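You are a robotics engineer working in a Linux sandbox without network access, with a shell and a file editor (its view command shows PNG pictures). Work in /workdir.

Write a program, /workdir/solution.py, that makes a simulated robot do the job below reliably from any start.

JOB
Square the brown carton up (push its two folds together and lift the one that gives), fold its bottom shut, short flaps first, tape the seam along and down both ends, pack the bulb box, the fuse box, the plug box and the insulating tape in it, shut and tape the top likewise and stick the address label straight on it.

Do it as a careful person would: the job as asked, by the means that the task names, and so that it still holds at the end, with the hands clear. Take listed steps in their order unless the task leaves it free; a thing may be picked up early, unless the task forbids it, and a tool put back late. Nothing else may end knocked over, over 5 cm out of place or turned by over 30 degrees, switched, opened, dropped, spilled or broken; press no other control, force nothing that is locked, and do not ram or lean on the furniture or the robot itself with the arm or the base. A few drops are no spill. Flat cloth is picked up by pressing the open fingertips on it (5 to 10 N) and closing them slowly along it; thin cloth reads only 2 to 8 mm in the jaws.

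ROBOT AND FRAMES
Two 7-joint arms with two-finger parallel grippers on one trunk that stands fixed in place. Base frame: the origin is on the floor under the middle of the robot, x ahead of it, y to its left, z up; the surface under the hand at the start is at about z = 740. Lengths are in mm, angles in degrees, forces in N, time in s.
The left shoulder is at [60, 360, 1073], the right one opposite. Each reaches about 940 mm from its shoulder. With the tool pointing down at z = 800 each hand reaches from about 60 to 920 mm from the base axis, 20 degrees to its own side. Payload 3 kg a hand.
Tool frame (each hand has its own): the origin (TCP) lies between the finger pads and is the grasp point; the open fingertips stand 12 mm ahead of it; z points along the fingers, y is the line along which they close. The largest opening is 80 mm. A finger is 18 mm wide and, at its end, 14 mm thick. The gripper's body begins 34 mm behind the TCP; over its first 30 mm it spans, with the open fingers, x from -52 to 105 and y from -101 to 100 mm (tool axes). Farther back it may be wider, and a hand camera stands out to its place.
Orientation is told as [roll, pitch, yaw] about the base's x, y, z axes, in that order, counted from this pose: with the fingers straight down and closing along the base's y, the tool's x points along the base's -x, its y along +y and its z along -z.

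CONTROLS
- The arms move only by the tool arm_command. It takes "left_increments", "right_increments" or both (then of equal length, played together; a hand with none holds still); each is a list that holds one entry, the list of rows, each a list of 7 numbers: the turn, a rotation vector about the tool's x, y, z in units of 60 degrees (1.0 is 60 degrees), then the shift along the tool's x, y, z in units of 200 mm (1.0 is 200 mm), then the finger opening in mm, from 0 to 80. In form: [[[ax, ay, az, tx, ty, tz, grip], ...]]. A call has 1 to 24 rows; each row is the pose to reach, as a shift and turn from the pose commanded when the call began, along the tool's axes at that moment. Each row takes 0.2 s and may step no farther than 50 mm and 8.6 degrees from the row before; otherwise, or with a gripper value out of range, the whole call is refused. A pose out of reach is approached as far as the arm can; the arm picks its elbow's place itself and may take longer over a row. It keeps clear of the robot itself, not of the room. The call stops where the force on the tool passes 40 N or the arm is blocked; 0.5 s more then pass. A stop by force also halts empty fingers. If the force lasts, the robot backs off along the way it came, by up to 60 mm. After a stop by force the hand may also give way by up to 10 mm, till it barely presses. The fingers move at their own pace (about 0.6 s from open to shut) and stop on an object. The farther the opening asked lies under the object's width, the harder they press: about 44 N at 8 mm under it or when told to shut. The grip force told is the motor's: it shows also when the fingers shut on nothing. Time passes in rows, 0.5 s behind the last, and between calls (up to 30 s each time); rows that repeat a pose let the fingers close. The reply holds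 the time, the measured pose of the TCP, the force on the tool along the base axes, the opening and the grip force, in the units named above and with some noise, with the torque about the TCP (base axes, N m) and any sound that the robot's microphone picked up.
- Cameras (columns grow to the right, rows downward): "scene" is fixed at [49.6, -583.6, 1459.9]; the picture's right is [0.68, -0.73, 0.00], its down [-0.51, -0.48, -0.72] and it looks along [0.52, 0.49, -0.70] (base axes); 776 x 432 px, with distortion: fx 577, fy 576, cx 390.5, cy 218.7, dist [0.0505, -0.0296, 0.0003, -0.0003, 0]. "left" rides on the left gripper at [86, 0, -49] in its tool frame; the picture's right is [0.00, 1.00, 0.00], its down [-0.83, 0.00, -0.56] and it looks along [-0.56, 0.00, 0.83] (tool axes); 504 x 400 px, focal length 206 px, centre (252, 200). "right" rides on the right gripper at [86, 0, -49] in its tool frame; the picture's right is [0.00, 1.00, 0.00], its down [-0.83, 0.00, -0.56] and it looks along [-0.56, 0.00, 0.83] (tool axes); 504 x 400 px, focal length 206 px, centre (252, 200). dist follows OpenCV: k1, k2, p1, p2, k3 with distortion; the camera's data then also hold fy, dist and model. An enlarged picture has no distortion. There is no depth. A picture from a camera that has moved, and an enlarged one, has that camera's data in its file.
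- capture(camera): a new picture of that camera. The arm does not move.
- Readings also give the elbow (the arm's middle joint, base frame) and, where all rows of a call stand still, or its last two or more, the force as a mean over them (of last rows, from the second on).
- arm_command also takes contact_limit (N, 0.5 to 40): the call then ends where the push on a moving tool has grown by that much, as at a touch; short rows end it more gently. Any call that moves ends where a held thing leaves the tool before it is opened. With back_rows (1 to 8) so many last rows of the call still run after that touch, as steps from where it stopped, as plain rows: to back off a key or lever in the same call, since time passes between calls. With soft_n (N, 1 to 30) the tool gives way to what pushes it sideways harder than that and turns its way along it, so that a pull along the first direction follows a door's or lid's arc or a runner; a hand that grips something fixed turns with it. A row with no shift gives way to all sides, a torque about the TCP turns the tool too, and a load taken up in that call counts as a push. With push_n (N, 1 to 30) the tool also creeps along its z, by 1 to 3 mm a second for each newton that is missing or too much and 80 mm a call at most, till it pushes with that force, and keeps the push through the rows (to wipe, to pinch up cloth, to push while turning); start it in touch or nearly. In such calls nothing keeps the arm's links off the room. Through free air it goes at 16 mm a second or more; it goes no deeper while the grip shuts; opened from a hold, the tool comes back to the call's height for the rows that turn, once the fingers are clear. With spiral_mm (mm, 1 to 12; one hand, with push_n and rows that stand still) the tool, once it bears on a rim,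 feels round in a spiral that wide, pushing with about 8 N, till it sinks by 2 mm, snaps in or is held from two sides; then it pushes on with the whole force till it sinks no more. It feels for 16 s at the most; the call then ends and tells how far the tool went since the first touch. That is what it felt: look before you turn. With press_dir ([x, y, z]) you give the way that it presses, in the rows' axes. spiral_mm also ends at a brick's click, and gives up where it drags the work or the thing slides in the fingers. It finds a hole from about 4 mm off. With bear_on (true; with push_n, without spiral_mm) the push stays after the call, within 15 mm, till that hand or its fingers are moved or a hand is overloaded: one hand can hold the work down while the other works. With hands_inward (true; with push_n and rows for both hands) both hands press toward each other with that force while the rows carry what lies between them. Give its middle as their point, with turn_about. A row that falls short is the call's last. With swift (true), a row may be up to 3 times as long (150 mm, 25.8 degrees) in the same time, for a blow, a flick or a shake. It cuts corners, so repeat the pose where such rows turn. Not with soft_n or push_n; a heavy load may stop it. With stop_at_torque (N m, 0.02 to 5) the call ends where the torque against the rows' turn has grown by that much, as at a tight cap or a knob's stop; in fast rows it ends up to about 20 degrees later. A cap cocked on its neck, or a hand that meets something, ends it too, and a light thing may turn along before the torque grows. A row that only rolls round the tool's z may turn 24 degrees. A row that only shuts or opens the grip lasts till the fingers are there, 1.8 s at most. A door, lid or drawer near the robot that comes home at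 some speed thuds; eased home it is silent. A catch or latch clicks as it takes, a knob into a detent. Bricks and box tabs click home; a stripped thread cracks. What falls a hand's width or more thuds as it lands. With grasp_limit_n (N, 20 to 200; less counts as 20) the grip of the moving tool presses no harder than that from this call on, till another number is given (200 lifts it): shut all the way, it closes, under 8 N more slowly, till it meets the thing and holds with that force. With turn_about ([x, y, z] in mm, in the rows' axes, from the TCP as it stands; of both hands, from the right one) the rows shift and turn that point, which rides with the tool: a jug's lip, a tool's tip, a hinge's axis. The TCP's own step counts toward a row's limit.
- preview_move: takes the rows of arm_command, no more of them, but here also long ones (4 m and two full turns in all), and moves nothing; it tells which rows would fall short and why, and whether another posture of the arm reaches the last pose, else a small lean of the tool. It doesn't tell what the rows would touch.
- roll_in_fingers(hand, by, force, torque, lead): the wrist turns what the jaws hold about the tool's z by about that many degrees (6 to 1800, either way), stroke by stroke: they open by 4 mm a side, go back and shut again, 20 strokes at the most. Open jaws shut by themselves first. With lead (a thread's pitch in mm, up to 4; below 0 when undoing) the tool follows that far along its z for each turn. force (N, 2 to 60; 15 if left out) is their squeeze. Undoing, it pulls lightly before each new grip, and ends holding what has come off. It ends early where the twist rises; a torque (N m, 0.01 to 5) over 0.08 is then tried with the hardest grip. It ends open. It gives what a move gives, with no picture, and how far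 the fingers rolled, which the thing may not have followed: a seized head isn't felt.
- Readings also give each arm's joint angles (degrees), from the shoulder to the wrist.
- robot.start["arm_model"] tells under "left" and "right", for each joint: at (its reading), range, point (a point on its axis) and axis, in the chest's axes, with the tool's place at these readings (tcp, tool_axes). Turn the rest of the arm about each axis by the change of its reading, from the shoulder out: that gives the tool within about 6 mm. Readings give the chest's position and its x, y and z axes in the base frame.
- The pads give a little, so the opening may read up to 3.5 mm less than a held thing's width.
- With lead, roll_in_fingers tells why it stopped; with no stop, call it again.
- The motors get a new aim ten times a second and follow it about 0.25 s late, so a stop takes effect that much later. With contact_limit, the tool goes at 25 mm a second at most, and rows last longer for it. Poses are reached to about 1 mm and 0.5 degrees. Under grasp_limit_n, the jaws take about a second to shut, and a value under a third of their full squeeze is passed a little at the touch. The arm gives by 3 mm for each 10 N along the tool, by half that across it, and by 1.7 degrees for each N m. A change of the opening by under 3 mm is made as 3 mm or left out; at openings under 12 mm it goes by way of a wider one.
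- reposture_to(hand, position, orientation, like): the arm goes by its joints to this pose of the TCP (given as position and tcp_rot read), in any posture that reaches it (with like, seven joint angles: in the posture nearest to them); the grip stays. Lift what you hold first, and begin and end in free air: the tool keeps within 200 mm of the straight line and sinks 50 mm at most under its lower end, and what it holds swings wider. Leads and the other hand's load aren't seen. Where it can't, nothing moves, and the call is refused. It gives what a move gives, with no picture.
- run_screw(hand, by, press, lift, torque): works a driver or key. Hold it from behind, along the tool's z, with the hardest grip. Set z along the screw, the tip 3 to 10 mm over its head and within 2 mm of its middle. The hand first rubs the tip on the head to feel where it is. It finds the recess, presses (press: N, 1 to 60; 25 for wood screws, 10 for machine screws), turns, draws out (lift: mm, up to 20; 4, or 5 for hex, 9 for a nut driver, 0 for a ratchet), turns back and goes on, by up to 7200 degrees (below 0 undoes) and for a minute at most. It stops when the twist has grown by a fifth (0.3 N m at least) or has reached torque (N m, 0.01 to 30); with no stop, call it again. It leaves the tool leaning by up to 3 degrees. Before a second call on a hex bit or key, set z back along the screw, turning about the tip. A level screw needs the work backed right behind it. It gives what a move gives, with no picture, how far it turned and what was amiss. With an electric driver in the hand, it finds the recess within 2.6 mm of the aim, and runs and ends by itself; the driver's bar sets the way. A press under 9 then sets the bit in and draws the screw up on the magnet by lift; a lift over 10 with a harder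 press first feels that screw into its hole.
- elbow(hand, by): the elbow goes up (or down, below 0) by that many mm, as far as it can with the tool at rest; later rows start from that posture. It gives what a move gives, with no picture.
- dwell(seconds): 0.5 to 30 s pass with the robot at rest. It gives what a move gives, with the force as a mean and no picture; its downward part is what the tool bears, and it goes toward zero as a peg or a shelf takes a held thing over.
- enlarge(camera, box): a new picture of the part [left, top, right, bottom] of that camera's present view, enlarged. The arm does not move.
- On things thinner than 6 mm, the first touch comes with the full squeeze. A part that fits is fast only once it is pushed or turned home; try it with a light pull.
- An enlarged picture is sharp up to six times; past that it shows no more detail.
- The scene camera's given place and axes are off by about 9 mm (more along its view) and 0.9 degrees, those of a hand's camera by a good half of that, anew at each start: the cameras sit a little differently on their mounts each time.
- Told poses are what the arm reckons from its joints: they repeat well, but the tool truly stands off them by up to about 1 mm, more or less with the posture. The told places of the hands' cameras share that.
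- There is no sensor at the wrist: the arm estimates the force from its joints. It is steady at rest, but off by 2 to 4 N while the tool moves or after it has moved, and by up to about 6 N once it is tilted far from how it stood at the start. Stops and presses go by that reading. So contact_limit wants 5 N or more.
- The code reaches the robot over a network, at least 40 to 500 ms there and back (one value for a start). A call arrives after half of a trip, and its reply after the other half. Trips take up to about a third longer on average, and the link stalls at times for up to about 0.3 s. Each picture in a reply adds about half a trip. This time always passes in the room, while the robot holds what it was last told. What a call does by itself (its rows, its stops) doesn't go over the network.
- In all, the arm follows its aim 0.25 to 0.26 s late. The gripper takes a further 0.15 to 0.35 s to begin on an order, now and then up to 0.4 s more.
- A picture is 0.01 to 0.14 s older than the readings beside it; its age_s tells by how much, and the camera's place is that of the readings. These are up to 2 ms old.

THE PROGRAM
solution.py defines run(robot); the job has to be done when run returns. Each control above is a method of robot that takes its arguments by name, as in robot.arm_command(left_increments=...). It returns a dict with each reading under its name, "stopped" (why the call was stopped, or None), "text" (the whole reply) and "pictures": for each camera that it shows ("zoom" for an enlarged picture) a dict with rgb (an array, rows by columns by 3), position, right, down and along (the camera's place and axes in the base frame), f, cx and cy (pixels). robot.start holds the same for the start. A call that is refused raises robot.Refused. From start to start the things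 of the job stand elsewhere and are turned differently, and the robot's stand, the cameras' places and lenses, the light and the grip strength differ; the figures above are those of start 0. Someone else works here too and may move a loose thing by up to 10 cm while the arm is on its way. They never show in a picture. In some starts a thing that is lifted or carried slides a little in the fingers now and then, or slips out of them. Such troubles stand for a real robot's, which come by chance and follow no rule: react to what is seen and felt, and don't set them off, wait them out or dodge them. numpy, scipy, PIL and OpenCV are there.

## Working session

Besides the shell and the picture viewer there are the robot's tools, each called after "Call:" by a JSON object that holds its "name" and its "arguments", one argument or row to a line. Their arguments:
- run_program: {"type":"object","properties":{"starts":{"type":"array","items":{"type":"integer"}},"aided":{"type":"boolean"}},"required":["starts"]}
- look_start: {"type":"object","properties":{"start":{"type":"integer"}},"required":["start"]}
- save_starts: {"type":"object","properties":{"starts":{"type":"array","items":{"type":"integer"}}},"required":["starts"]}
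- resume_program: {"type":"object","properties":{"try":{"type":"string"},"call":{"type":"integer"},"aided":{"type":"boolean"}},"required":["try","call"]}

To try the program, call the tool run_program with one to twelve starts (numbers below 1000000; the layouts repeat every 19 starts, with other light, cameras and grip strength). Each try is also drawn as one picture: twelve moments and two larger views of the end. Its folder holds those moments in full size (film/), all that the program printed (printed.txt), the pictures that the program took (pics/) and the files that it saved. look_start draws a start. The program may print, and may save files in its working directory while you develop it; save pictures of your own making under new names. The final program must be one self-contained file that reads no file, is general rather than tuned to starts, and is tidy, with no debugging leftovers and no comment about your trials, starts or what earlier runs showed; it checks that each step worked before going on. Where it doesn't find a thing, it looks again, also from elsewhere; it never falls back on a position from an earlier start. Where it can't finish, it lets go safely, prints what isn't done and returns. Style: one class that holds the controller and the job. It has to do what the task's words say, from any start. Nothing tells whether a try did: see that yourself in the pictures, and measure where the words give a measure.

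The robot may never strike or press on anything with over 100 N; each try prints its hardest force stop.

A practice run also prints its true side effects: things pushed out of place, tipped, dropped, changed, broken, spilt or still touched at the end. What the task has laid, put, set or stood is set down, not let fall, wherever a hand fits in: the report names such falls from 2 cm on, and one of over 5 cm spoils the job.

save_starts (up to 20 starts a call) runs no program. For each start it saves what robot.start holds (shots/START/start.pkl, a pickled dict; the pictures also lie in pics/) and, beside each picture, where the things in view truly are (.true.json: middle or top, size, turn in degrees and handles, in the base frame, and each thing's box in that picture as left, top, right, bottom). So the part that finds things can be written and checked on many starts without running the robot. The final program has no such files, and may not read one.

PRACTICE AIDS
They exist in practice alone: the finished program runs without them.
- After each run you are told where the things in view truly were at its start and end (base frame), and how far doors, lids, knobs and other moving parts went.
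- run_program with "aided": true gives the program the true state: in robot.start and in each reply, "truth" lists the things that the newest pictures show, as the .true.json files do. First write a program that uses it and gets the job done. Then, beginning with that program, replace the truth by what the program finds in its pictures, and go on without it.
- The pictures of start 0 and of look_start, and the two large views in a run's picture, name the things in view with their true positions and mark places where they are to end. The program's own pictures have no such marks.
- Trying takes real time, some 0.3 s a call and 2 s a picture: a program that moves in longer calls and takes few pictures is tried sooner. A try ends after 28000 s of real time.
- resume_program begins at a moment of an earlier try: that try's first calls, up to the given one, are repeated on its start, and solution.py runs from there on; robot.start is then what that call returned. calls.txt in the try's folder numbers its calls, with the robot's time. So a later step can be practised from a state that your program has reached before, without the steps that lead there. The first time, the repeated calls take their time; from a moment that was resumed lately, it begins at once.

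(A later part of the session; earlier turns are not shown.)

View /workdir/v/a.png

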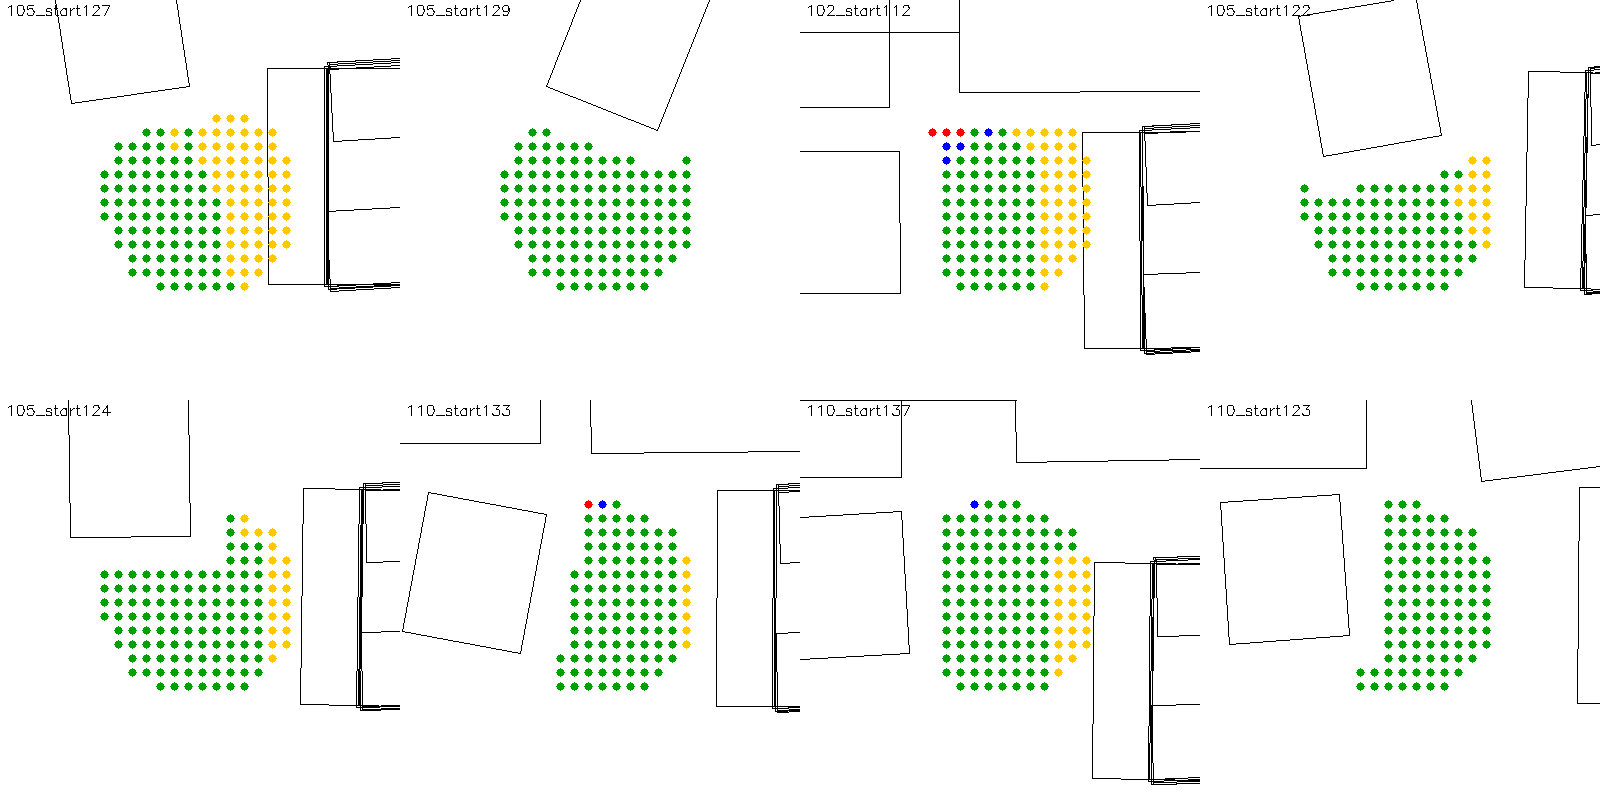

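```bash
cd /workdir; ls; wc -l src/*; diff -r src src_111 | head -150
```

```text
__pycache__
base.py
d0.txt
d1.txt
dbg.py
dr.sh
dry
dry.py
dry2.py
dryall.txt
e1.py
e10.py
e11.py
e12.py
e13.py
e14.py
e15.py
e16.py
e2.py
e3.py
e4.py
e5.py
e6.py
e7.py
e8.py
e9.py
ed.py
extra.json
final_107.py
final_111.py
gapat.py
gun.py
jm.py
k1.py
k2.py
k3.py
k4.py
k5.py
kin.py
last.sh
lastlog.py
lay.py
lb.py
lg.py
mem.sh
mk.py
mk.sh
mkworld.py
montage.py
mounts19.pkl
ortho.py
pics
pk.py
plan.py
pr.py
runs
shots
show.py
sm.py
smoke.py
solution.py
sq.py
src
src_072
src_074
src_076
src_077
src_088
src_090
src_094
src_096
src_102
src_104
src_106
src_111
start0
sv.py
t1.py
t10.py
t11.py
t12.py
t13.py
t14.py
t15.py
t16.py
t17.py
t18.py
t19.py
t2.py
t20.py
t21.py
t22.py
t23.py
t24.py
t25.py
t26.py
t27.py
t28.py
t29.py
t3.py
t30.py
t31.py
t32.py
t33.py
t34.py
t35.py
t36.py
t37.py
t38.py
t39.py
t4.py
t40.py
t41.py
t42.py
t43.py
t44.py
t45.py
t46.py
t47.py
t48.py
t49.py
t5.py
t6.py
t7.py
t8.py
t9.py
top.py
tp.py
truth19.json
v
vt.py
world.py
x1.py
x10.py
x11.py
x12.py
x13.py
x2.py
x3.py
x4.py
x5.py
x6.py
x7.py
x8.py
x9.py
   341 src/a_head.py
   364 src/b_motion.py
   247 src/c2_find.py
   224 src/c_vision.py
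  1140 src/d_job.py
   152 src/dev.py
  2468 total
diff -r src/a_head.py src_111/a_head.py
210,211c210,211
< # The back of the desk is kept clear of as a whole: seen from the leaflet's foot, and from the box file beside it.
< BACK_OF_DESK = [solid((360, 610, 160), (300, 400, 160)), solid((290, -610, 45), (300, 400, 45)),
---
> # What stands beside and behind the leaflet is kept clear of as a whole.
> BACK_OF_DESK = [solid((260, 610, 160), (300, 400, 160)), solid((290, -610, 45), (300, 400, 45)),
213,214d212
< BOX_FILE = [solid((0, 0, 150), (1, 30, 150), colour='slate'), solid((120, 0, 150), (119, 30, 150), colour='slate')]
< FROM_BOX_FILE = [solid((290, 362, 160), (300, 400, 160))]
diff -r src/c2_find.py src_111/c2_find.py
77d76
<         self.see_box_file(views)
113,119d111
< 
<     def see_box_file(self, views):
<         """Where the box file isn't seen, all the room beside the leaflet counts as taken."""
<         foot = self.places['leaflet'] * (1, 1, 0)
<         others = [part for name in ('leaflet', 'label') for part in placed(self.shape_of(name), self.places[name])]
<         quality, place = self.locate(views, BOX_FILE, foot + 320 * LEFT, (70, 110), 0, 12, others)
<         self.things['box file'] = placed(FROM_BOX_FILE, place if quality > 0.12 else foot + (-30, 248, 0))
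```

```bash
cd /workdir; grep -n "    def " src/d_job.py
```

```text
3:    def frame_of(self, across):
8:    def station(self, outline, depth, works, arriving, gap=(25, 4), turns=(-10, 0, 10, 20, 30)):
12:        def rated(work, places, tries):
41:    def room_on_way(self, outline, starts, ends, count=10, name='carton'):
46:    def way_cost(self, outline, start, end):
50:    def work(self, legs, **outcome):
62:    def cost_of(self, legs, but=('carton',)):
66:    def circle(radius):
71:    def rectangle(ahead, aside):
78:    def fold_pose(hand, opened, lift, lean, force, slide):
89:    def squaring(self):
91:        def over(hand, height):
94:        def away(hand, aside, height):
97:        def arc(rows, step, wait=0):
111:    def dragging(self, start, end):
116:        def press(hand, place, height, apart, nearer):
123:        def legs(*spread):
131:    def room_to_slide(self, starts, ends):
136:    def next_slide(self, here, goal):
148:    def square_up(self):
153:            def sliding(place):
174:    def pad_pose(hand, place, level, half, lean, tilt, offset):
180:    def standing_up(self, start, end):
185:        def pads(hand, place, level, half, tilt):
196:    def stand_up(self):
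204:    def tipping(self, start, end, second):
211:        def pads(hand, place, level, half, tilt, offset=contact):
230:    def tip_on_end(self):
240:    def tip_upright(self):
250:    def carrying(self, hand, flap, flip, end):
257:        def pinch(share, height, opening):
266:    def hugging(self, across, end):
270:        def pads(hand, share, height, gap):
278:    def carries(self, end):
285:    def best_carrying(self, frame, across):
299:    def carry_for(self, works, across, depth=85, extra=lambda place: 0, outline=None, **choice):
312:    def flap_pose(hand, stance, long, angle, radius, lean, gap=0, hook=False):
322:    def short_folding(self, stance):
324:        def tips(hand, *row):
334:    def long_folding(self, stance):
335:        def tips(hand, *row):
342:    def spreading(self, most=90):
344:        def hooks(hand, angle, radius, gap=0):
351:    def raising(self):
353:        def tips(hand, *row):
360:    def doable(self, legs, across):
367:    def spread_flaps(self):
372:    def raise_flaps(self):
378:    def fold_short(self):
384:    def stroke_costs(self, places, tries=24):
390:    def access(self, place, flaps, legs, name):
398:    def carry_to_tape(self, *works):
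399:        def crowding(place):
406:    def fold_long(self):
416:    def top(self):
419:    def wielding(self, pose):
423:    def hold_gun(self, seat):
428:    def rolling(self, x, z, tilt, pry=0):
436:    def holding_down(self, x, z, azimuth):
441:    def taping(self, level=ROLLER_RADIUS, near=-ROLLER_OUT, pry=12):
464:    def whole_stroke(self):
467:    def over_gun(self, place, height, opening, back=0):
471:    def gun_taking(self, place=None):
475:    def take_gun(self):
477:        def over(*rows):
503:    def right_gun(self):
526:    def make_room(self):
528:        def nearness(places):
538:    def room_by_gun(self, points):
543:    def topplings(self):
545:        def finish():
562:    def swinging(flip, *rows):
569:    def swings(self):
571:        def finish(laying, place):
591:    def gun_layings(self, flip):
608:    def see_gun(self):
612:        def build(seat):
627:    def return_gun(self):
628:        def over(*rows):
646:    def press_tail(self, pose_of, heights, rise=0):
651:        def firm():
662:    def stroke(self):
666:        def gun(*row):
669:        def go(part, **felt):
690:    def tape_seen(self, end):
699:        def band(view, x, z):
717:    def taped(self):
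725:    def tape(self):
739:    def fetch_gun(self):
748:    def packing_costs(self, places):
750:        def putting(hand, k):
765:    def inside_costs(self, points):
774:    def holding(size, point, yaw, holds, opening):
780:    def hull_of(poses):
784:    def tightness(self, poses, solids):
790:    def grasps(self, name, source, solids, longest=100):
806:    def crowding(self, place):
816:    def transfers(self, name, source, spot, yaws, longest=100):
836:    def small_things():
840:    def over(pose):
843:    def packings(self, name, source):
850:    def next_transfer(self, name):
872:    def take(self, name, hand, grasp):
896:    def slide_in_jaws(self, name, hand, place, height):
903:        def covered(slide):
908:    def allow_for_slide(self, name, hand, release, place, height):
924:    def set_down(self, name, hand, grasp, release, place):
948:    def pack(self, name):
969:    def label_pose(edge, flip, x, z, pitch, opening):
974:    def label_taking(self, hand, flip):
975:        def tips(*rows):
983:    def label_laying(self, hand, flip, azimuth=None):
985:        def tips(*rows):
1000:    def laying_costs(self, places, tries=20):
1005:    def label_access(self, place):
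1008:    def label_pressing(self, hand, flip):
1010:        def tips(x, z):
1015:    def label_seen(self):
1024:    def label(self):
1048:    def label_ways(self):
1057:    def lay_label(self):
1059:        def lay():
1074:    def pick_up(self, hand, name, put_back):
1078:    def put_down(self, hand, name, place):
1082:    def empty(self, hand):
1085:    def holds(self, hand):
1088:    def let_go(self):
1104:    def attempt(self, step):
1113:    def steps(self):
1114:        def shutting(end):
1126:    def clear(self):
1130:    def run(self):
```

```bash
cd /workdir; cat src/c2_find.py
```

```text
    # ------------------------------------------------------------------ finding things

    @staticmethod
    def camera_pose(target, distance, azimuth, elevation, roll=0):
        along = heading(azimuth) * cos(elevation) - UP * sin(elevation)
        axes = axes_from(along, np.cross(along, heading(azimuth + 90))) @ yawed(roll) @ CAMERA_AXES.T
        return touching(vec(*target) - distance * along, axes, CAMERA_AT, 80)

    def face(self, target, distances, azimuths, elevations, hands=HANDS, **still):
        """Brings a camera to bear on a point, in the easiest of the ways given.  Gives its hand."""
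        options = []
        for hand, distance, elevation, roll in itertools.product(hands, distances, elevations, (0, 90, -90, 180)):
            legs = [{hand: [self.camera_pose(target * UP, distance, 0, elevation, roll)]}]
            places = [(*target[:2], azimuth) for azimuth in azimuths]
            options += [(cost + 0.005 * abs(roll), hand, at_place(legs, place))
                        for cost, place in zip(self.rate(legs, places, but=())[0], places)]
        options = [(cost + self.cost_of([dict(legs[0], **still)]), hand, legs)
                   for cost, hand, legs in sorted(options, key=lambda option: option[0])[:8]]
        _, hand, legs = min(options, key=lambda option: option[0])
        self.perform([dict(legs[0], **still)])
        return hand

    def look(self, hand, solids=None, margin=45):
        """A view from where the hand is: all of it, or enlarged to the solids and a margin round them."""
        if solids is None:
            return self.view_from(hand, self.robot.capture(camera=hand)['pictures'][hand], self.opening(hand))
        position, axes = self.pose(hand)
        lens = self.lens[hand]
        centre = vec(lens['cx'], lens['cy'])
        local = (corners_of(solids) - position - axes @ CAMERA_AT) @ axes @ CAMERA_AXES
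        around = np.vstack([local + (margin, margin, 0), local - (margin, margin, 0)])
        pixels = np.clip(centre + lens['f'] * around[:, :2] / np.maximum(around[:, 2:], 30), 0, 2 * centre)
        half = centre * np.clip((np.ptp(pixels, axis=0) / (2 * centre)).max(), 0.2, 0.99)
        middle = np.clip((pixels.min(0) + pixels.max(0)) / 2, half + 0.5, 2 * centre - half - 0.5)
        reply = self.robot.enlarge(camera=hand, box=[*(middle - half).tolist(), *(middle + half).tolist()])
        return self.view_from(hand, reply['pictures']['zoom'], self.opening(hand))

    def shape_of(self, name, lie=None):
        if name == 'carton':
            return carton_shape(self.stance, self.skew, self.flaps)
        if name in self.lies:
            lie = self.lies[name] if lie is None else lie
            return goods_shape(name, lie) if name in GOODS else gun_shape(lie)
        return label_shape() if name == 'label' else leaflet_shape()

    def note(self, name, place):
        """Records where a thing is, and what the arms have to keep clear of there."""
        shape = self.shape_of(name)
        self.places[name] = vec(*place)
        self.things[name] = placed([bounds(shape)] if name in ('carton', 'label') else shape, place)
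        if name == 'leaflet':
            self.things[name] += placed(BACK_OF_DESK, (*place[:2], 0))

    def survey(self):
        """Looks the desk over with both hands, finds the things and how the cameras sit on their mounts."""
        self.things = {'unknown': [solid((600, 0, 820), (400, 900, 80)), solid((950, 0, 900), (280, 900, 150))]}
        if not self.places:
            self.play([{hand: [(self.aim[hand][0] + vec(-100, 0, 70), FINGERS_DOWN, 80)] for hand in HANDS}])
        tour = [('right', (480, -270, 740), 470, 0, 85), ('right', (520, -520, 760), 420, 10, 85),
                ('right', (650, -270, 780), 460, 55, 56), ('right', (700, -270, 800), 470, 0, 50),
                ('right', (650, -270, 780), 460, -55, 56), ('left', (450, 20, 740), 470, 0, 85),
                ('left', (620, -50, 780), 460, 35, 56), ('left', (700, -120, 800), 470, -30, 50),
                ('left', (580, -130, 780), 460, -90, 56)]
        spare = [('left', (520, 220, 740), 470, 0, 80), ('right', (560, -100, 740), 470, 30, 75),
                 ('right', (420, -450, 740), 470, -20, 80)]
        views = []
        for stops in (tour, spare):
            for hand, target, *way in stops:
                self.perform([{hand: [self.camera_pose(target, *way)]}])
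                views += [self.look(hand), self.look(hand, [solid(target, ORIGIN)], 0.48 * way[0])]
            missing = self.find_things(views)
            if not missing:
                break
        else:
            raise RuntimeError('cannot find the ' + ' or the '.join(missing))
        del self.things['unknown']
        self.see_box_file(views)
        for hand, name in (('right', 'tape gun'), ('left', 'bulb box')):
            target = (self.places[name] + self.places['carton']) / 2 * (1, 1, 0) + TABLE * UP
            self.perform([{hand: [self.camera_pose(target, 240, 0, 75)]}])
            views.append(self.look(hand))
        self.calibrate(views, list(self.places))
        self.desk = self.desk_edge(views[0])
        return True

    def find_things(self, views):
        """Finds the things roughly, sets the cameras right by them, and finds them again.  Gives what is missing."""
        areas = {'leaflet': ((780, -200, 0), (250, 300), 25, 25), 'tape gun': ((500, -350, 0), (280, 400), 180, 12),
                 'carton': ((500, -150, -90), (280, 400), 90, 25), 'label': ((600, 50, 0), (300, 400), 90, 16)}
        areas.update({name: ((520, 50, 0), (320, 430), 0 if 'tape' in name else 90, 13) for name in GOODS})
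        wide = views[::2]
        steep = [view for view in wide if view['axes'][2, 2] < -0.95]
        known = []
        for name, area in areas.items():
            found = self.search(wide if name == 'leaflet' else steep, self.shape_of(name), *area, known, 8)
            self.note(name, max(found, key=lambda hit: hit[0])[1])
            known += placed(self.shape_of(name), self.places[name]) * (name != 'carton')
        self.calibrate(views, ['carton', 'tape gun', 'label', 'bulb box', 'fuse box', 'insulating tape'])
        missing = []
        for name, (_, _, turn, step) in areas.items():
            others = [part for other in areas if other != name
                      for part in placed(self.shape_of(other), self.places[other])]
            reach = {'leaflet': (50, 200), 'tape gun': 200}.get(name, 2 * step)
            _, place = self.locate(views, self.shape_of(name), self.places[name], reach,
                                   15 if name in ('leaflet', 'carton', 'label') else turn, step, others)
            if place is None:
                missing.append(name)
            else:
                self.note(name, place)
        if 'carton' not in missing:
            self.note('carton', self.short_wall_left(steep, self.places['carton']))
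        return missing

    def see_box_file(self, views):
        """Where the box file isn't seen, all the room beside the leaflet counts as taken."""
        foot = self.places['leaflet'] * (1, 1, 0)
        others = [part for name in ('leaflet', 'label') for part in placed(self.shape_of(name), self.places[name])]
        quality, place = self.locate(views, BOX_FILE, foot + 320 * LEFT, (70, 110), 0, 12, others)
        self.things['box file'] = placed(FROM_BOX_FILE, place if quality > 0.12 else foot + (-30, 248, 0))

    def calibrate(self, views, names):
        """Fits the cameras' mounts and the places of the named things to the views, all together."""
        shapes = [self.shape_of(name) for name in names]

        def build(values):
            solids = [part for shape, place in zip(shapes, values[12:].reshape(-1, 3)) for part in placed(shape, place)]
            return solids, {'left': values[:6], 'right': values[6:12]}

        start = np.concatenate([self.mounts[hand] for hand in HANDS] + [self.places[name] for name in names])
        values = self.fit(views, build, start, [4, 4, 7, 0.4, 0.4, 0.4] * 2 + [15, 15, 8] * len(names),
                          reaches=(16, 12, 8, 5, 3, 3))[0]
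        self.mounts = build(values)[1]
        for name, place in zip(names, values[12:].reshape(-1, 3)):
            self.note(name, place)

    def short_wall_left(self, views, place):
        """The flat carton's place, turned so that its dark slits lie where the shape has them."""
        def darkness(yaw):
            lines = [solid((x, y, 10), ORIGIN) for x in np.arange(-47, -26.0) for y in (-110, -90, -70, 70, 90, 110)]
            points = next(stacked(placed(lines, (*place[:2], yaw))))
            levels = np.array([self.sample(view['rgb'], self.project(view, points)[None])[0].sum(1) for view in views])
            levels = levels.reshape(len(views), -1, 6)
            return np.mean(1 - (levels.min(1) + 1) / (np.median(levels, 1) + 1))

        return vec(*place[:2], wrap(max((place[2], place[2] + 180), key=darkness)))

    def desk_edge(self, view):
        """How far ahead of the robot the desk begins."""
        xs = np.arange(180, 600.0, 3)
        ys = np.linspace(self.places['tape gun'][1], self.places['label'][1], 40)
        points = np.array([[(x, y, TABLE) for x in xs] for y in ys])
        wood = np.nan_to_num(self.sample(self.likeness(view, 'wood'), self.project(view, points))) > 0.3
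        runs = cv2.erode(wood.astype(np.uint8), np.ones((1, 5), np.uint8), anchor=(0, 0))
        return np.percentile(xs[runs.argmax(1)][runs.any(1)], 35)

    def find_near(self, hand, name, tolerance):
        """Looks for a loose thing from where the hand is, and tells whether it lies within a tolerance of where
        it was noted.  One that isn't seen near there is sought anew."""
        shape, before = self.shape_of(name), self.places[name]
        turn = {'insulating tape': 0, 'plug box': 90}.get(name, 20)
        view = self.look(hand, placed(shape, before), 30)
        _, place = self.locate([view], shape, before, 14, turn, 7, self.obstacles(name))
        shift = np.inf if place is None else np.linalg.norm((place - before) * (1, 1, 0.7))
        if shift < 2.5 * tolerance:
            self.note(name, place)
        else:
            self.retrace()
            self.find_again(name)
        return shift < tolerance

    def find_again(self, name):
        """Looks from above, and then from round about, for a loose thing that is not where it was.  It may have
        come to lie on another side."""
        before = self.places[name]
        self.things.pop(name, None)
        views = []
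        for azimuth, elevation, reach in ((0, 85, 170), (-55, 65, 280), (55, 65, 400)):
            hand = self.face(vec(*before[:2], TABLE), (380, 440), azimuth + vec(-20, 0, 20), (elevation,))
            views += [self.look(hand), self.look(hand, [solid((*before[:2], TABLE), ORIGIN)], 220)]
            if name in GOODS and self.find_inside(views, name):
                self.jumbled = True
                return
            others = self.obstacles('carton') + placed(self.shape_of('carton'), self.places['carton'])
            turn = {'insulating tape': 0, 'tape gun': 180, 'label': 180}.get(name, 90)
            hits = [(*self.locate(views, self.shape_of(name, lie), before, reach, turn, 13, others), lie)
                    for lie in ways_to_lie(name)]
            quality, place, lie = max(hits, key=lambda hit: hit[0] * (1.3 if hit[2] == self.lies.get(name) else 1))
            if quality > 0.2 and (azimuth or (quality > 0.3 and lie == self.lies.get(name))):
                break
        if quality < 0.12:
            self.note(name, before)
            raise RuntimeError('cannot find the ' + name)
        self.lies[name] = lie
        self.note(name, place)

    def find_inside(self, views, name):
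        """Whether the views show one of the goods in the open carton.  If so, it counts as packed."""
        x, y, z = np.mgrid[-104:105:4, -70:71:4, :1]
        opening = laid_out(np.column_stack([x.ravel(), y.ravel(), z.ravel() + self.top() - TABLE]),
                           self.places['carton'][None])
        area = 16 * max(np.sum(self.sample(self.likeness(view, GOODS[name][1]), self.project(view, opening)) > 0.5)
                        for view in views)
        if area > 150:
            self.packed.add(name)
        return area > 150

    def see_carton(self, *outcomes):
        """Looks at the carton from both sides and measures it.  The outcomes say what may have changed."""
        before = dict(stance=self.stance, place=self.places['carton'], skew=self.skew, flaps=self.flaps)
        guesses = [dict(before, **outcome) for outcome in outcomes or ({},)]
        boxes = [placed([bounds(carton_shape(g['stance'], g['skew'], g['flaps']))], g['place'])[0] for g in guesses]
        self.things['carton'] = boxes
        target = boxes[0][0] + 10 * UP
        distance, elevation = (440, 62) if guesses[0]['skew'] > 60 else (400, 55)
        legs = [{'left': [self.camera_pose(target * UP, distance, -62, elevation)],
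                 'right': [self.camera_pose(target * UP, distance, 58, elevation)]}]
        places = [(*target[:2], turn) for turn in (0, -15, 15, -30, 30)]
        costs = self.rate(legs, places, but=())[0] + (0, 1, 1, 2, 2)
        for index in costs.argsort()[:3]:
            self.perform(at_place(legs, places[index]))
            fits = []
            for reach, turn in ((30, 10), (140, 45)):
                shown = [i for i, box in enumerate(boxes) if reach > 100 or np.linalg.norm(box[0] - boxes[0][0]) < 45]
                views = [self.look(hand, [boxes[i] for i in shown], reach + 10) for hand in HANDS]
                fits += [self.measure_carton(views, reach, turn, **guesses[i]) for i in shown]
                quality, state = max(fits, key=lambda fit: fit[0])
                if quality > (0.65 if reach < 100 else 0.52):
                    return self.note_carton(**state)
        raise RuntimeError('cannot find the carton')

    def note_carton(self, stance, place, skew, flaps):
        self.stance, self.skew, self.flaps = stance, skew, vec(*flaps)
        self.note('carton', place)

    def measure_carton(self, views, reach, turn, stance, place, skew, flaps):
        """Fits the carton's place, its skew and its upper flaps to the views.  Gives how well, and these."""
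        def build(values):
            return placed(carton_shape(stance, values[3], values[4:]), values[:3]), None

        flat = skew > 80
        spread = (15, 15, 8, 0.01 if flat else 4, *[0.01 if flat or np.allclose(flaps, SHUT, 0, 1) else 10] * 4)
        hits = self.search(views, carton_shape(stance, skew, flaps), place, reach, turn, 12)
        fits = [self.fit(views, build, [*found, skew, *flaps], spread, self.obstacles('carton'), (14, 9, 5, 3))
                for _, found in [(0, place)] + hits]
        return max(((good.sum() / (seen.sum() + 20), dict(stance=stance, place=v[:3], skew=v[3], flaps=v[4:]))
                    for v, seen, good in fits), key=lambda fit: fit[0], default=(0, None))
```

```bash
cd /workdir; sed -n 1,310p src/d_job.py
```

```text
    # ------------------------------------------------------------------ where to work

    def frame_of(self, across):
        """The carton's place, with the yaw of the way ahead: along its length, or across it."""
        x, y, yaw = self.places['carton']
        return vec(x, y, wrap(yaw + 90 * across, 180))

    def station(self, outline, depth, works, arriving, gap=(25, 4), turns=(-10, 0, 10, 20, 30)):
        """The best place for the carton.  There its outline is clear of other things, it has so much depth of
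        desk on the robot's side, and the arms can do the works, even if it comes to stand a little off.  Works are
        legs laid out round the origin, or functions that rate places.  Arriving rates the way to one place."""
        def rated(work, places, tries):
            return work(places) if callable(work) else self.rate(work, places, tries)[0]

        here = self.places['carton']
        xs = np.arange(self.desk + depth - 10, self.places['leaflet'][0] - 80, 15)
        ys = self.places['leaflet'][1] + np.arange(-240, 241, 24)
        places = np.array([*itertools.product(xs, ys, turns), self.frame_of(True), self.frame_of(False)])
        costs = (penalty(self.room_on_way(outline, places, places, 1), *gap)
                 + penalty(places[:, 0] - self.desk - depth, 15, -15) + NO_GO * (np.abs(places[:, 2]) > 55)
                 + 0.01 * np.linalg.norm(places[:, :2] - here[:2], axis=1) + 0.02 * np.abs(places[:, 2]))
        for work in works:
            fit = costs < min(NO_GO, costs.min() + 40)
            costs[~fit] += NO_GO
            if fit.any():
                costs[fit] += rated(work, places[fit], 20)
        least, best = 2 * NO_GO, None
        for index in costs.argsort()[:80]:
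            if costs[index] > min(least - 4, NO_GO):
                break
            way = arriving(places[index])
            if way < NO_GO and costs[index] + way < least:
                around = places[index] + np.array([(4, 4, 3), (4, -4, -3), (-4, 4, -3), (-4, -4, 3)])
                risk = np.mean(sum(rated(work, around, 40) for work in works) >= NO_GO)
                if costs[index] + way + 40 * risk < least:
                    least, best = costs[index] + way + 40 * risk, places[index]
        if best is None:
            raise RuntimeError('no room on the desk')
        return best

    def room_on_way(self, outline, starts, ends, count=10, name='carton'):
        """The least gap between an outline of a thing and the others, on straight ways."""
        places = np.linspace(*np.broadcast_arrays(starts, ends), count)
        return gaps(laid_out(outline + 10 * UP, places), self.obstacles(name)).min((0, -1))

    def way_cost(self, outline, start, end):
        """How near the carton comes to other things on its way."""
        return penalty(self.room_on_way(outline, start, end), 20, min(5, self.room_on_way(outline, start, start) - 3))

    def work(self, legs, **outcome):
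        """Runs legs on the carton and measures what came of it.  If they are cut short, the hands go back."""
        self.stage(legs)
        try:
            self.play(legs)
        except RuntimeError as trouble:
            print(f'Backing off: {trouble}')
            self.retrace()
            self.see_carton({}, outcome)
        else:
            self.see_carton(outcome, {})

    def cost_of(self, legs, but=('carton',)):
        return self.rate(legs, [ORIGIN], 40, but=but)[0][0]

    @staticmethod
    def circle(radius):
        return np.array([radius * ring / 4 * heading(turn)
                         for ring in (1, 2, 3, 4) for turn in range(0, 360, 60 // ring)])

    @staticmethod
    def rectangle(ahead, aside):
        shares = np.linspace(-1, 1, 11)
        return np.array([(ahead * a, aside * b, 0) for a in shares for b in shares])

    # ------------------------------------------------------------------ squaring

    @staticmethod
    def fold_pose(hand, opened, lift, lean, force, slide):
        """The fingers' sides on one fold of the lying carton.  Its walls are opened by an angle, its long
        lower wall is lifted by another, and the corner that it stands on has slid so far to the right."""
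        corner = vec(0, -35 - slide, TABLE + 3.2)
        folds = {'left': corner + 2 * HALF_LENGTH * vec(0, cos(lift), sin(lift)),
                 'right': corner + 2 * HALF_WIDTH * vec(0, -cos(opened - lift), sin(opened - lift))}
        axes = leaning(hand, lean[hand == 'right']) @ yawed(90 * SIDE[hand])
        squeeze = SIDE[hand] * unit(folds['right'] - folds['left']) * force / 2.75
        spot = vec(-8.7 - 3.3 * min(1, 1.3 * sin(min(opened, 90))), 0, 9.5 if hand == 'left' else 5)
        return touching(folds[hand] + squeeze, axes, spot, 40)

    def squaring(self):
        """Push the two folds together and lift the one that gives, past square, for the card springs back."""
        def over(hand, height):
            return shifted(self.fold_pose(hand, 2, 0, (0, 0), -14, 0), height * UP)

        def away(hand, aside, height):
            return shifted(self.fold_pose(hand, 90, 11, (38, 0), -4, 145), vec(0, SIDE[hand] * aside, height))

        def arc(rows, step, wait=0):
            return both(self.fold_pose, rows, step=step, turn=4, wait=wait)

        return [both(over, [(140,), (16,)], step=25), both(over, [(0,)], step=4, hold=1),
                both(self.fold_pose, [(2, 0, (0, 0), 31, 0)], step=3),
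                arc([(4, 0, (0, 0), 31, 0), (7, 0, (0, 0), 28, 0), (10, 0, (0, 0), 22, 0), (15, 1, (0, 0), 14, 0),
                     (20, 2, (0, 0), 8, 0)], 4),
                arc([(30, 5, (3, 0), 5, 10), (50, 12, (10, 0), 2, 40), (70, 22, (18, 0), 2, 70),
                     (90, 32, (26, 0), 1, 100), (110, 38, (35, 0), 1, 120), (120, 40, (40, 0), 1, 130),
                     (133, 47, (47, 7), 1, 130)], 8, 20),
                arc([(120, 40, (40, 0), 1, 130), (100, 28, (40, 0), 0, 140), (90, 20, (38, 0), 0, 145)], 8),
                arc([(90, 11, (38, 0), 0, 145)], 5),
                both(away, [(0, 0), (16, 3)], step=4), both(away, [(30, 60), (45, 170)], step=20)]

    def dragging(self, start, end):
        """Slide the flat carton under the fingertips of both hands."""
        across = heading(90 - (start[2] + end[2]) / 2)
        flat = placed(self.shape_of('carton'), (0, 0, -90))

        def press(hand, place, height, apart, nearer):
            spot = np.clip(SIDE[hand] * apart * across + nearer * np.cross(UP, across), (-100, -160, 0), (100, 160, 0))
            spot += TABLE * UP
            top = 50 - 50 * ray_depths(spot + 50 * UP, spot + vec(20, 0, 0) * [[-1], [0], [1]], flat).min()
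            return touching(place * (1, 1, 0) + yawed(place[2]) @ spot + (top + height) * UP,
                            yawed(-90 * SIDE[hand]) @ FINGERS_DOWN @ about(LEFT, 4), vec(0, 0, 12.5), 12)

        def legs(*spread):
            return [both(press, [(start, 130, *spread), (start, 15, *spread)]),
                    both(press, [(start, -3.5, *spread)], step=4, hold=1),
                    both(press, [(place, -3.5, *spread) for place in np.linspace(start, end, 7)], step=5),
                    both(press, [(end, 15, *spread)], step=6), both(press, [(end, 130, *spread)])]

        return min((legs(apart, nearer) for apart in (140, 115) for nearer in (0, 55)), key=self.cost_of)

    def room_to_slide(self, starts, ends):
        """The flat carton's least gap from other things and from the desk's edge, on straight ways."""
        return np.minimum(self.room_on_way(self.rectangle(126, 187), starts, ends),
                          np.minimum(starts, ends)[..., 0] - self.desk - 50)

    def next_slide(self, here, goal):
        """Where to slide the flat carton first on a free way to the goal; None if there is no such way."""
        needed = min(self.room_to_slide(here, here) - 2, 6)
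        if self.room_to_slide(here, goal) < needed:
            vias = (here + goal) / 2 + np.random.default_rng(3).normal(size=(400, 3)) * (45, 60, 25)
            vias = vias[self.room_to_slide(here, vias) > needed]
            rooms = self.room_to_slide(vias, goal)
            if not (rooms > needed).any():
                return None
            goal = vias[(np.minimum(rooms, 20) - 0.02 * np.abs(vias - goal).sum(1) - NO_GO * (rooms < needed)).argmax()]
        return here + (goal - here) / np.ceil(abs(goal[2] - here[2]) / 50 + 1e-6)

    def square_up(self):
        works = [self.squaring(), at_place(self.standing_up(ORIGIN, ORIGIN)[:2], (0, -70, 0))]
        for _ in range(8):
            here = vec(*self.places['carton'][:2], wrap(self.places['carton'][2] + 90))

            def sliding(place):
                if np.abs(place - here).max() < 1:
                    return 0
                end = self.next_slide(here, place)
                return NO_GO if end is None else 8 + 5 * (np.abs(end - place).max() > 1)

            goal = self.station(self.rectangle(126, 187), 85, works, sliding, (8, -8))
            if np.abs(goal - here).max() < 1:
                break
            end = self.next_slide(here, goal)
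            self.work(self.dragging(here, end), place=end - (0, 0, 90))
        else:
            raise RuntimeError('the flat carton does not slide')
        self.work(at_place(self.squaring(), here), place=here - 70 * heading(here[2] + 90) - (0, 0, 90), skew=0)
        if 12 < abs(self.skew) < 80:
            raise RuntimeError('the carton did not stay square')
        return abs(self.skew) < 12

    # ------------------------------------------------------------------ turning the carton

    @staticmethod
    def pad_pose(hand, place, level, half, lean, tilt, offset):
        """The edge of the outer finger's pad on a side wall; the offset from the middle tilts with the hand."""
        turn = yawed(place[2]) @ about(LEFT, tilt)
        point = vec(place[0], place[1], level) + turn @ (offset + SIDE[hand] * half * LEFT)
        return touching(point, turn @ leaning(hand, lean), vec(0, SIDE[hand] * 40, 12), 80)

    def standing_up(self, start, end):
        """Take the lying carton by its end walls and stand it on its far flaps."""
        low, high = MIDDLE_LEVEL['lying'], MIDDLE_LEVEL['inverted']
        grip = HALF_LENGTH - 0.5

        def pads(hand, place, level, half, tilt):
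            return self.pad_pose(hand, place, level, half, 40, tilt, about(LEFT, 15) @ UP * 47)

        swing = [(start + share * (end - start), TABLE + (low - TABLE) * cos(90 * share)
                  + (high - TABLE) * sin(90 * share) + (22 if share < 1 else 10), grip, 90 * share - 15)
                 for share in np.linspace(0, 1, 10)]
        return [both(pads, [(start, low + 100, 130, -15), (start, low, 130, -15)]),
                both(pads, [(start, low, grip, -15)], step=4, hold=2), both(pads, swing, step=20, turn=5),
                both(pads, [(end, high, grip, 75)], step=4, hold=1), both(pads, [(end, high, 126, 75)], step=5),
                both(pads, [(end, high + 150, 135, 75), (end, high + 170, 145, 55)])]

    def stand_up(self):
        start = self.frame_of(True)
        end = self.station(self.circle(140), 85, [self.short_folding('inverted'), self.standing_up(ORIGIN, ORIGIN)[3:]],
                           lambda place: self.cost_of(self.standing_up(start, place))
                           + self.way_cost(self.rectangle(120, 114), start, place))
        self.work(self.standing_up(start, end), stance='inverted', place=end - (0, 0, 90), skew=0, flaps=OPEN)
        return self.stance == 'inverted'

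    def tipping(self, start, end, second):
        """Take the carton by its long walls and tip it a quarter turn toward the robot.  The second time it hangs
        from the pads and lands on an edge, which would jam on the desk unless they come down on an arc round it."""
        before, after = (MIDDLE_LEVEL[stance] for stance in (('inverted', 'on end'), ('on end', 'upright'))[second])
        contact, grip = (((0, 0, 34), 73.5), ((25, 0, 95.5), 70))[second]
        ahead = heading(end[2])

        def pads(hand, place, level, half, tilt, offset=contact):
            return self.pad_pose(hand, place, level, half, 55, tilt, about(LEFT, -55) @ offset)

        if second:
            swing = [(start, before + 15, grip, 55), ((start + end) / 2 + 40 * ahead, before + 28, grip, 30),
                     (end + 25 * ahead, TABLE + 232, grip, 5, ORIGIN),
                     *((end + (28 - 225 * sin(angle)) * ahead, TABLE + 225 * cos(angle), grip, 5 - angle / 2, ORIGIN)
                       for angle in range(5, 46, 5)), (end + 5 * ahead, after + 28, grip, -35)]
        else:
            swing = [(start + share * (end - start),
                      TABLE + (before - TABLE) * cos(90 * share) + (after - TABLE) * sin(90 * share) + 10,
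                      grip, 55 - 90 * share) for share in np.linspace(0, 1, 13)]
        return [both(pads, [(start, before + 90, 105, 55), (start, before, 97, 55)]),
                both(pads, [(start, before, grip, 55)], step=4, hold=2), both(pads, swing, step=20, turn=5),
                both(pads, [swing[-1], (end, after + 3.5 * second, grip, -35)], step=5, hold=1),
                both(pads, [(end, after + 3.5 * second, 94, -35)], step=5),
                both(pads, [(end - 25 * ahead, after + 35, 115, -35),
                            (end + 20 * ahead, after + 130 + 60 * second, 145, -5)])]

    def tip_on_end(self):
        self.doable(self.tipping(ORIGIN, ORIGIN, 0)[:2], False)
        start = self.frame_of(False)
        end = self.station(self.rectangle(150, 85), 70,
                           [self.tipping(ORIGIN, ORIGIN, 0)[3:], self.tipping(ORIGIN, 25 * AHEAD, 1)[:3]],
                           lambda place: self.cost_of(self.tipping(start, place, 0))
                           + self.way_cost(self.rectangle(125, 80), start, place))
        self.work(self.tipping(start, end, 0), stance='on end', place=end + (0, 0, 180), skew=0, flaps=OPEN)
        return self.stance == 'on end'

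    def tip_upright(self):
        start = self.frame_of(False)
        swinging_flap = [(ahead, aside, height) for ahead, height in ((190, 45), (245, 150)) for aside in (-75, 0, 75)]
        end = self.station(np.vstack([self.circle(140), swinging_flap]), 110,
                           [self.tipping(ORIGIN, ORIGIN, 1)[3:], self.spreading(), self.raising(), self.packing_costs],
                           lambda place: self.cost_of(self.tipping(start, place, 1)) + self.crowding(place)
                           + self.way_cost(self.rectangle(115, 80), start, place))
        self.work(self.tipping(start, end, 1), stance='upright', place=end, skew=0, flaps=OPEN)
        return self.stance == 'upright'

    def carrying(self, hand, flap, flip, end):
        """Pinch one upright flap and carry the carton along the desk to a place."""
        start = self.places['carton']
        half, wall = (HALF_LENGTH, SHORT_WALL) if flap % 2 else (HALF_WIDTH, LONG_WALL)
        spot = (heading(90 * flap - 90) * (half + CARD / 2 - 55 * sin(self.flaps[flap]))
                + (MIDDLE_LEVEL[self.stance] + wall + 55) * UP)

        def pinch(share, height, opening):
            pose = spot + height * UP, yawed(90 * flap + flip) @ FINGERS_DOWN, opening
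            return pose_at(pose, start + share * (end - start))

        return [{hand: [pinch(0, 80, 40), pinch(0, 0, 40)], 'step': 20}, {hand: [pinch(0, 0, 0)], 'hold': 4},
                {hand: [pinch(share, 2, 0) for share in np.linspace(0, 1, 11)] + [pinch(1, 0, 0)],
                 'step': 12, 'turn': 4},
                {hand: [pinch(1, 0, 40)], 'hold': 3}, {hand: [pinch(1, 80, 40)], 'step': 25}]

    def hugging(self, across, end):
        """Take the carton between the pads of both hands and slide it along the desk to a place."""
        start, way = self.frame_of(across), end - self.places['carton']

        def pads(hand, share, height, gap):
            half = (HALF_LENGTH if across else HALF_WIDTH) + CARD + gap
            return self.pad_pose(hand, start + share * way, self.top() - 22 + height, half, 48, 0, ORIGIN)

        return [both(pads, [(0, 90, 30), (0, 0, 20)]), both(pads, [(0, 0, -5)], step=4, hold=2),
                both(pads, [(share, 2, -5) for share in np.linspace(0, 1, 7)], step=10, turn=4, hold=1),
                both(pads, [(1, 0, 18)], step=5), both(pads, [(1, 110, 32)])]

    def carries(self, end):
        """The ways to take the carton to a place: by a flap that stands up, or else by its walls."""
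        if self.flaps[::2].max() > 25:
            return [self.hugging(across, end) for across in (False, True)]
        flaps = (0, 2) if self.flaps[::2].min() > -25 else (1, 3)
        return [self.carrying(*way, end) for way in itertools.product(HANDS, flaps, (0, 180))]

    def best_carrying(self, frame, across):
        """The cost, the legs and the end of the easiest carry to a station; no legs if the carton stands there."""
        x, y, yaw = start = self.places['carton']
        turn = wrap(frame[2] + 90 * across - yaw, 180)
        if np.linalg.norm(frame - (x, y, frame[2] + 2 * turn)) < 10:
            return 0, None, start
        plans = [(NO_GO, [], start)]
        for change in (turn, turn - 180 * np.sign(turn)):
            end = vec(*frame[:2], yaw + change)
            cost = 3 + 0.02 * abs(change) + self.way_cost(self.rectangle(114, 79), start, end)
            if abs(change) < 135 and cost < NO_GO:
                plans += [(cost + self.cost_of(legs), legs, end) for legs in self.carries(end)]
        return min(plans, key=lambda plan: plan[0])

    def carry_for(self, works, across, depth=85, extra=lambda place: 0, outline=None, **choice):
        """Sets the carton where the works can be done, with its length along the way ahead or across it."""
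        frame = self.station(self.circle(140) if outline is None else outline, depth, works,
                             lambda place: self.best_carrying(place, across)[0] + extra(place), **choice)
        for _ in range(4):
            _, legs, end = self.best_carrying(frame, across)
            if not legs:
                return
            self.work(legs, place=end)

    # ------------------------------------------------------------------ flaps
```

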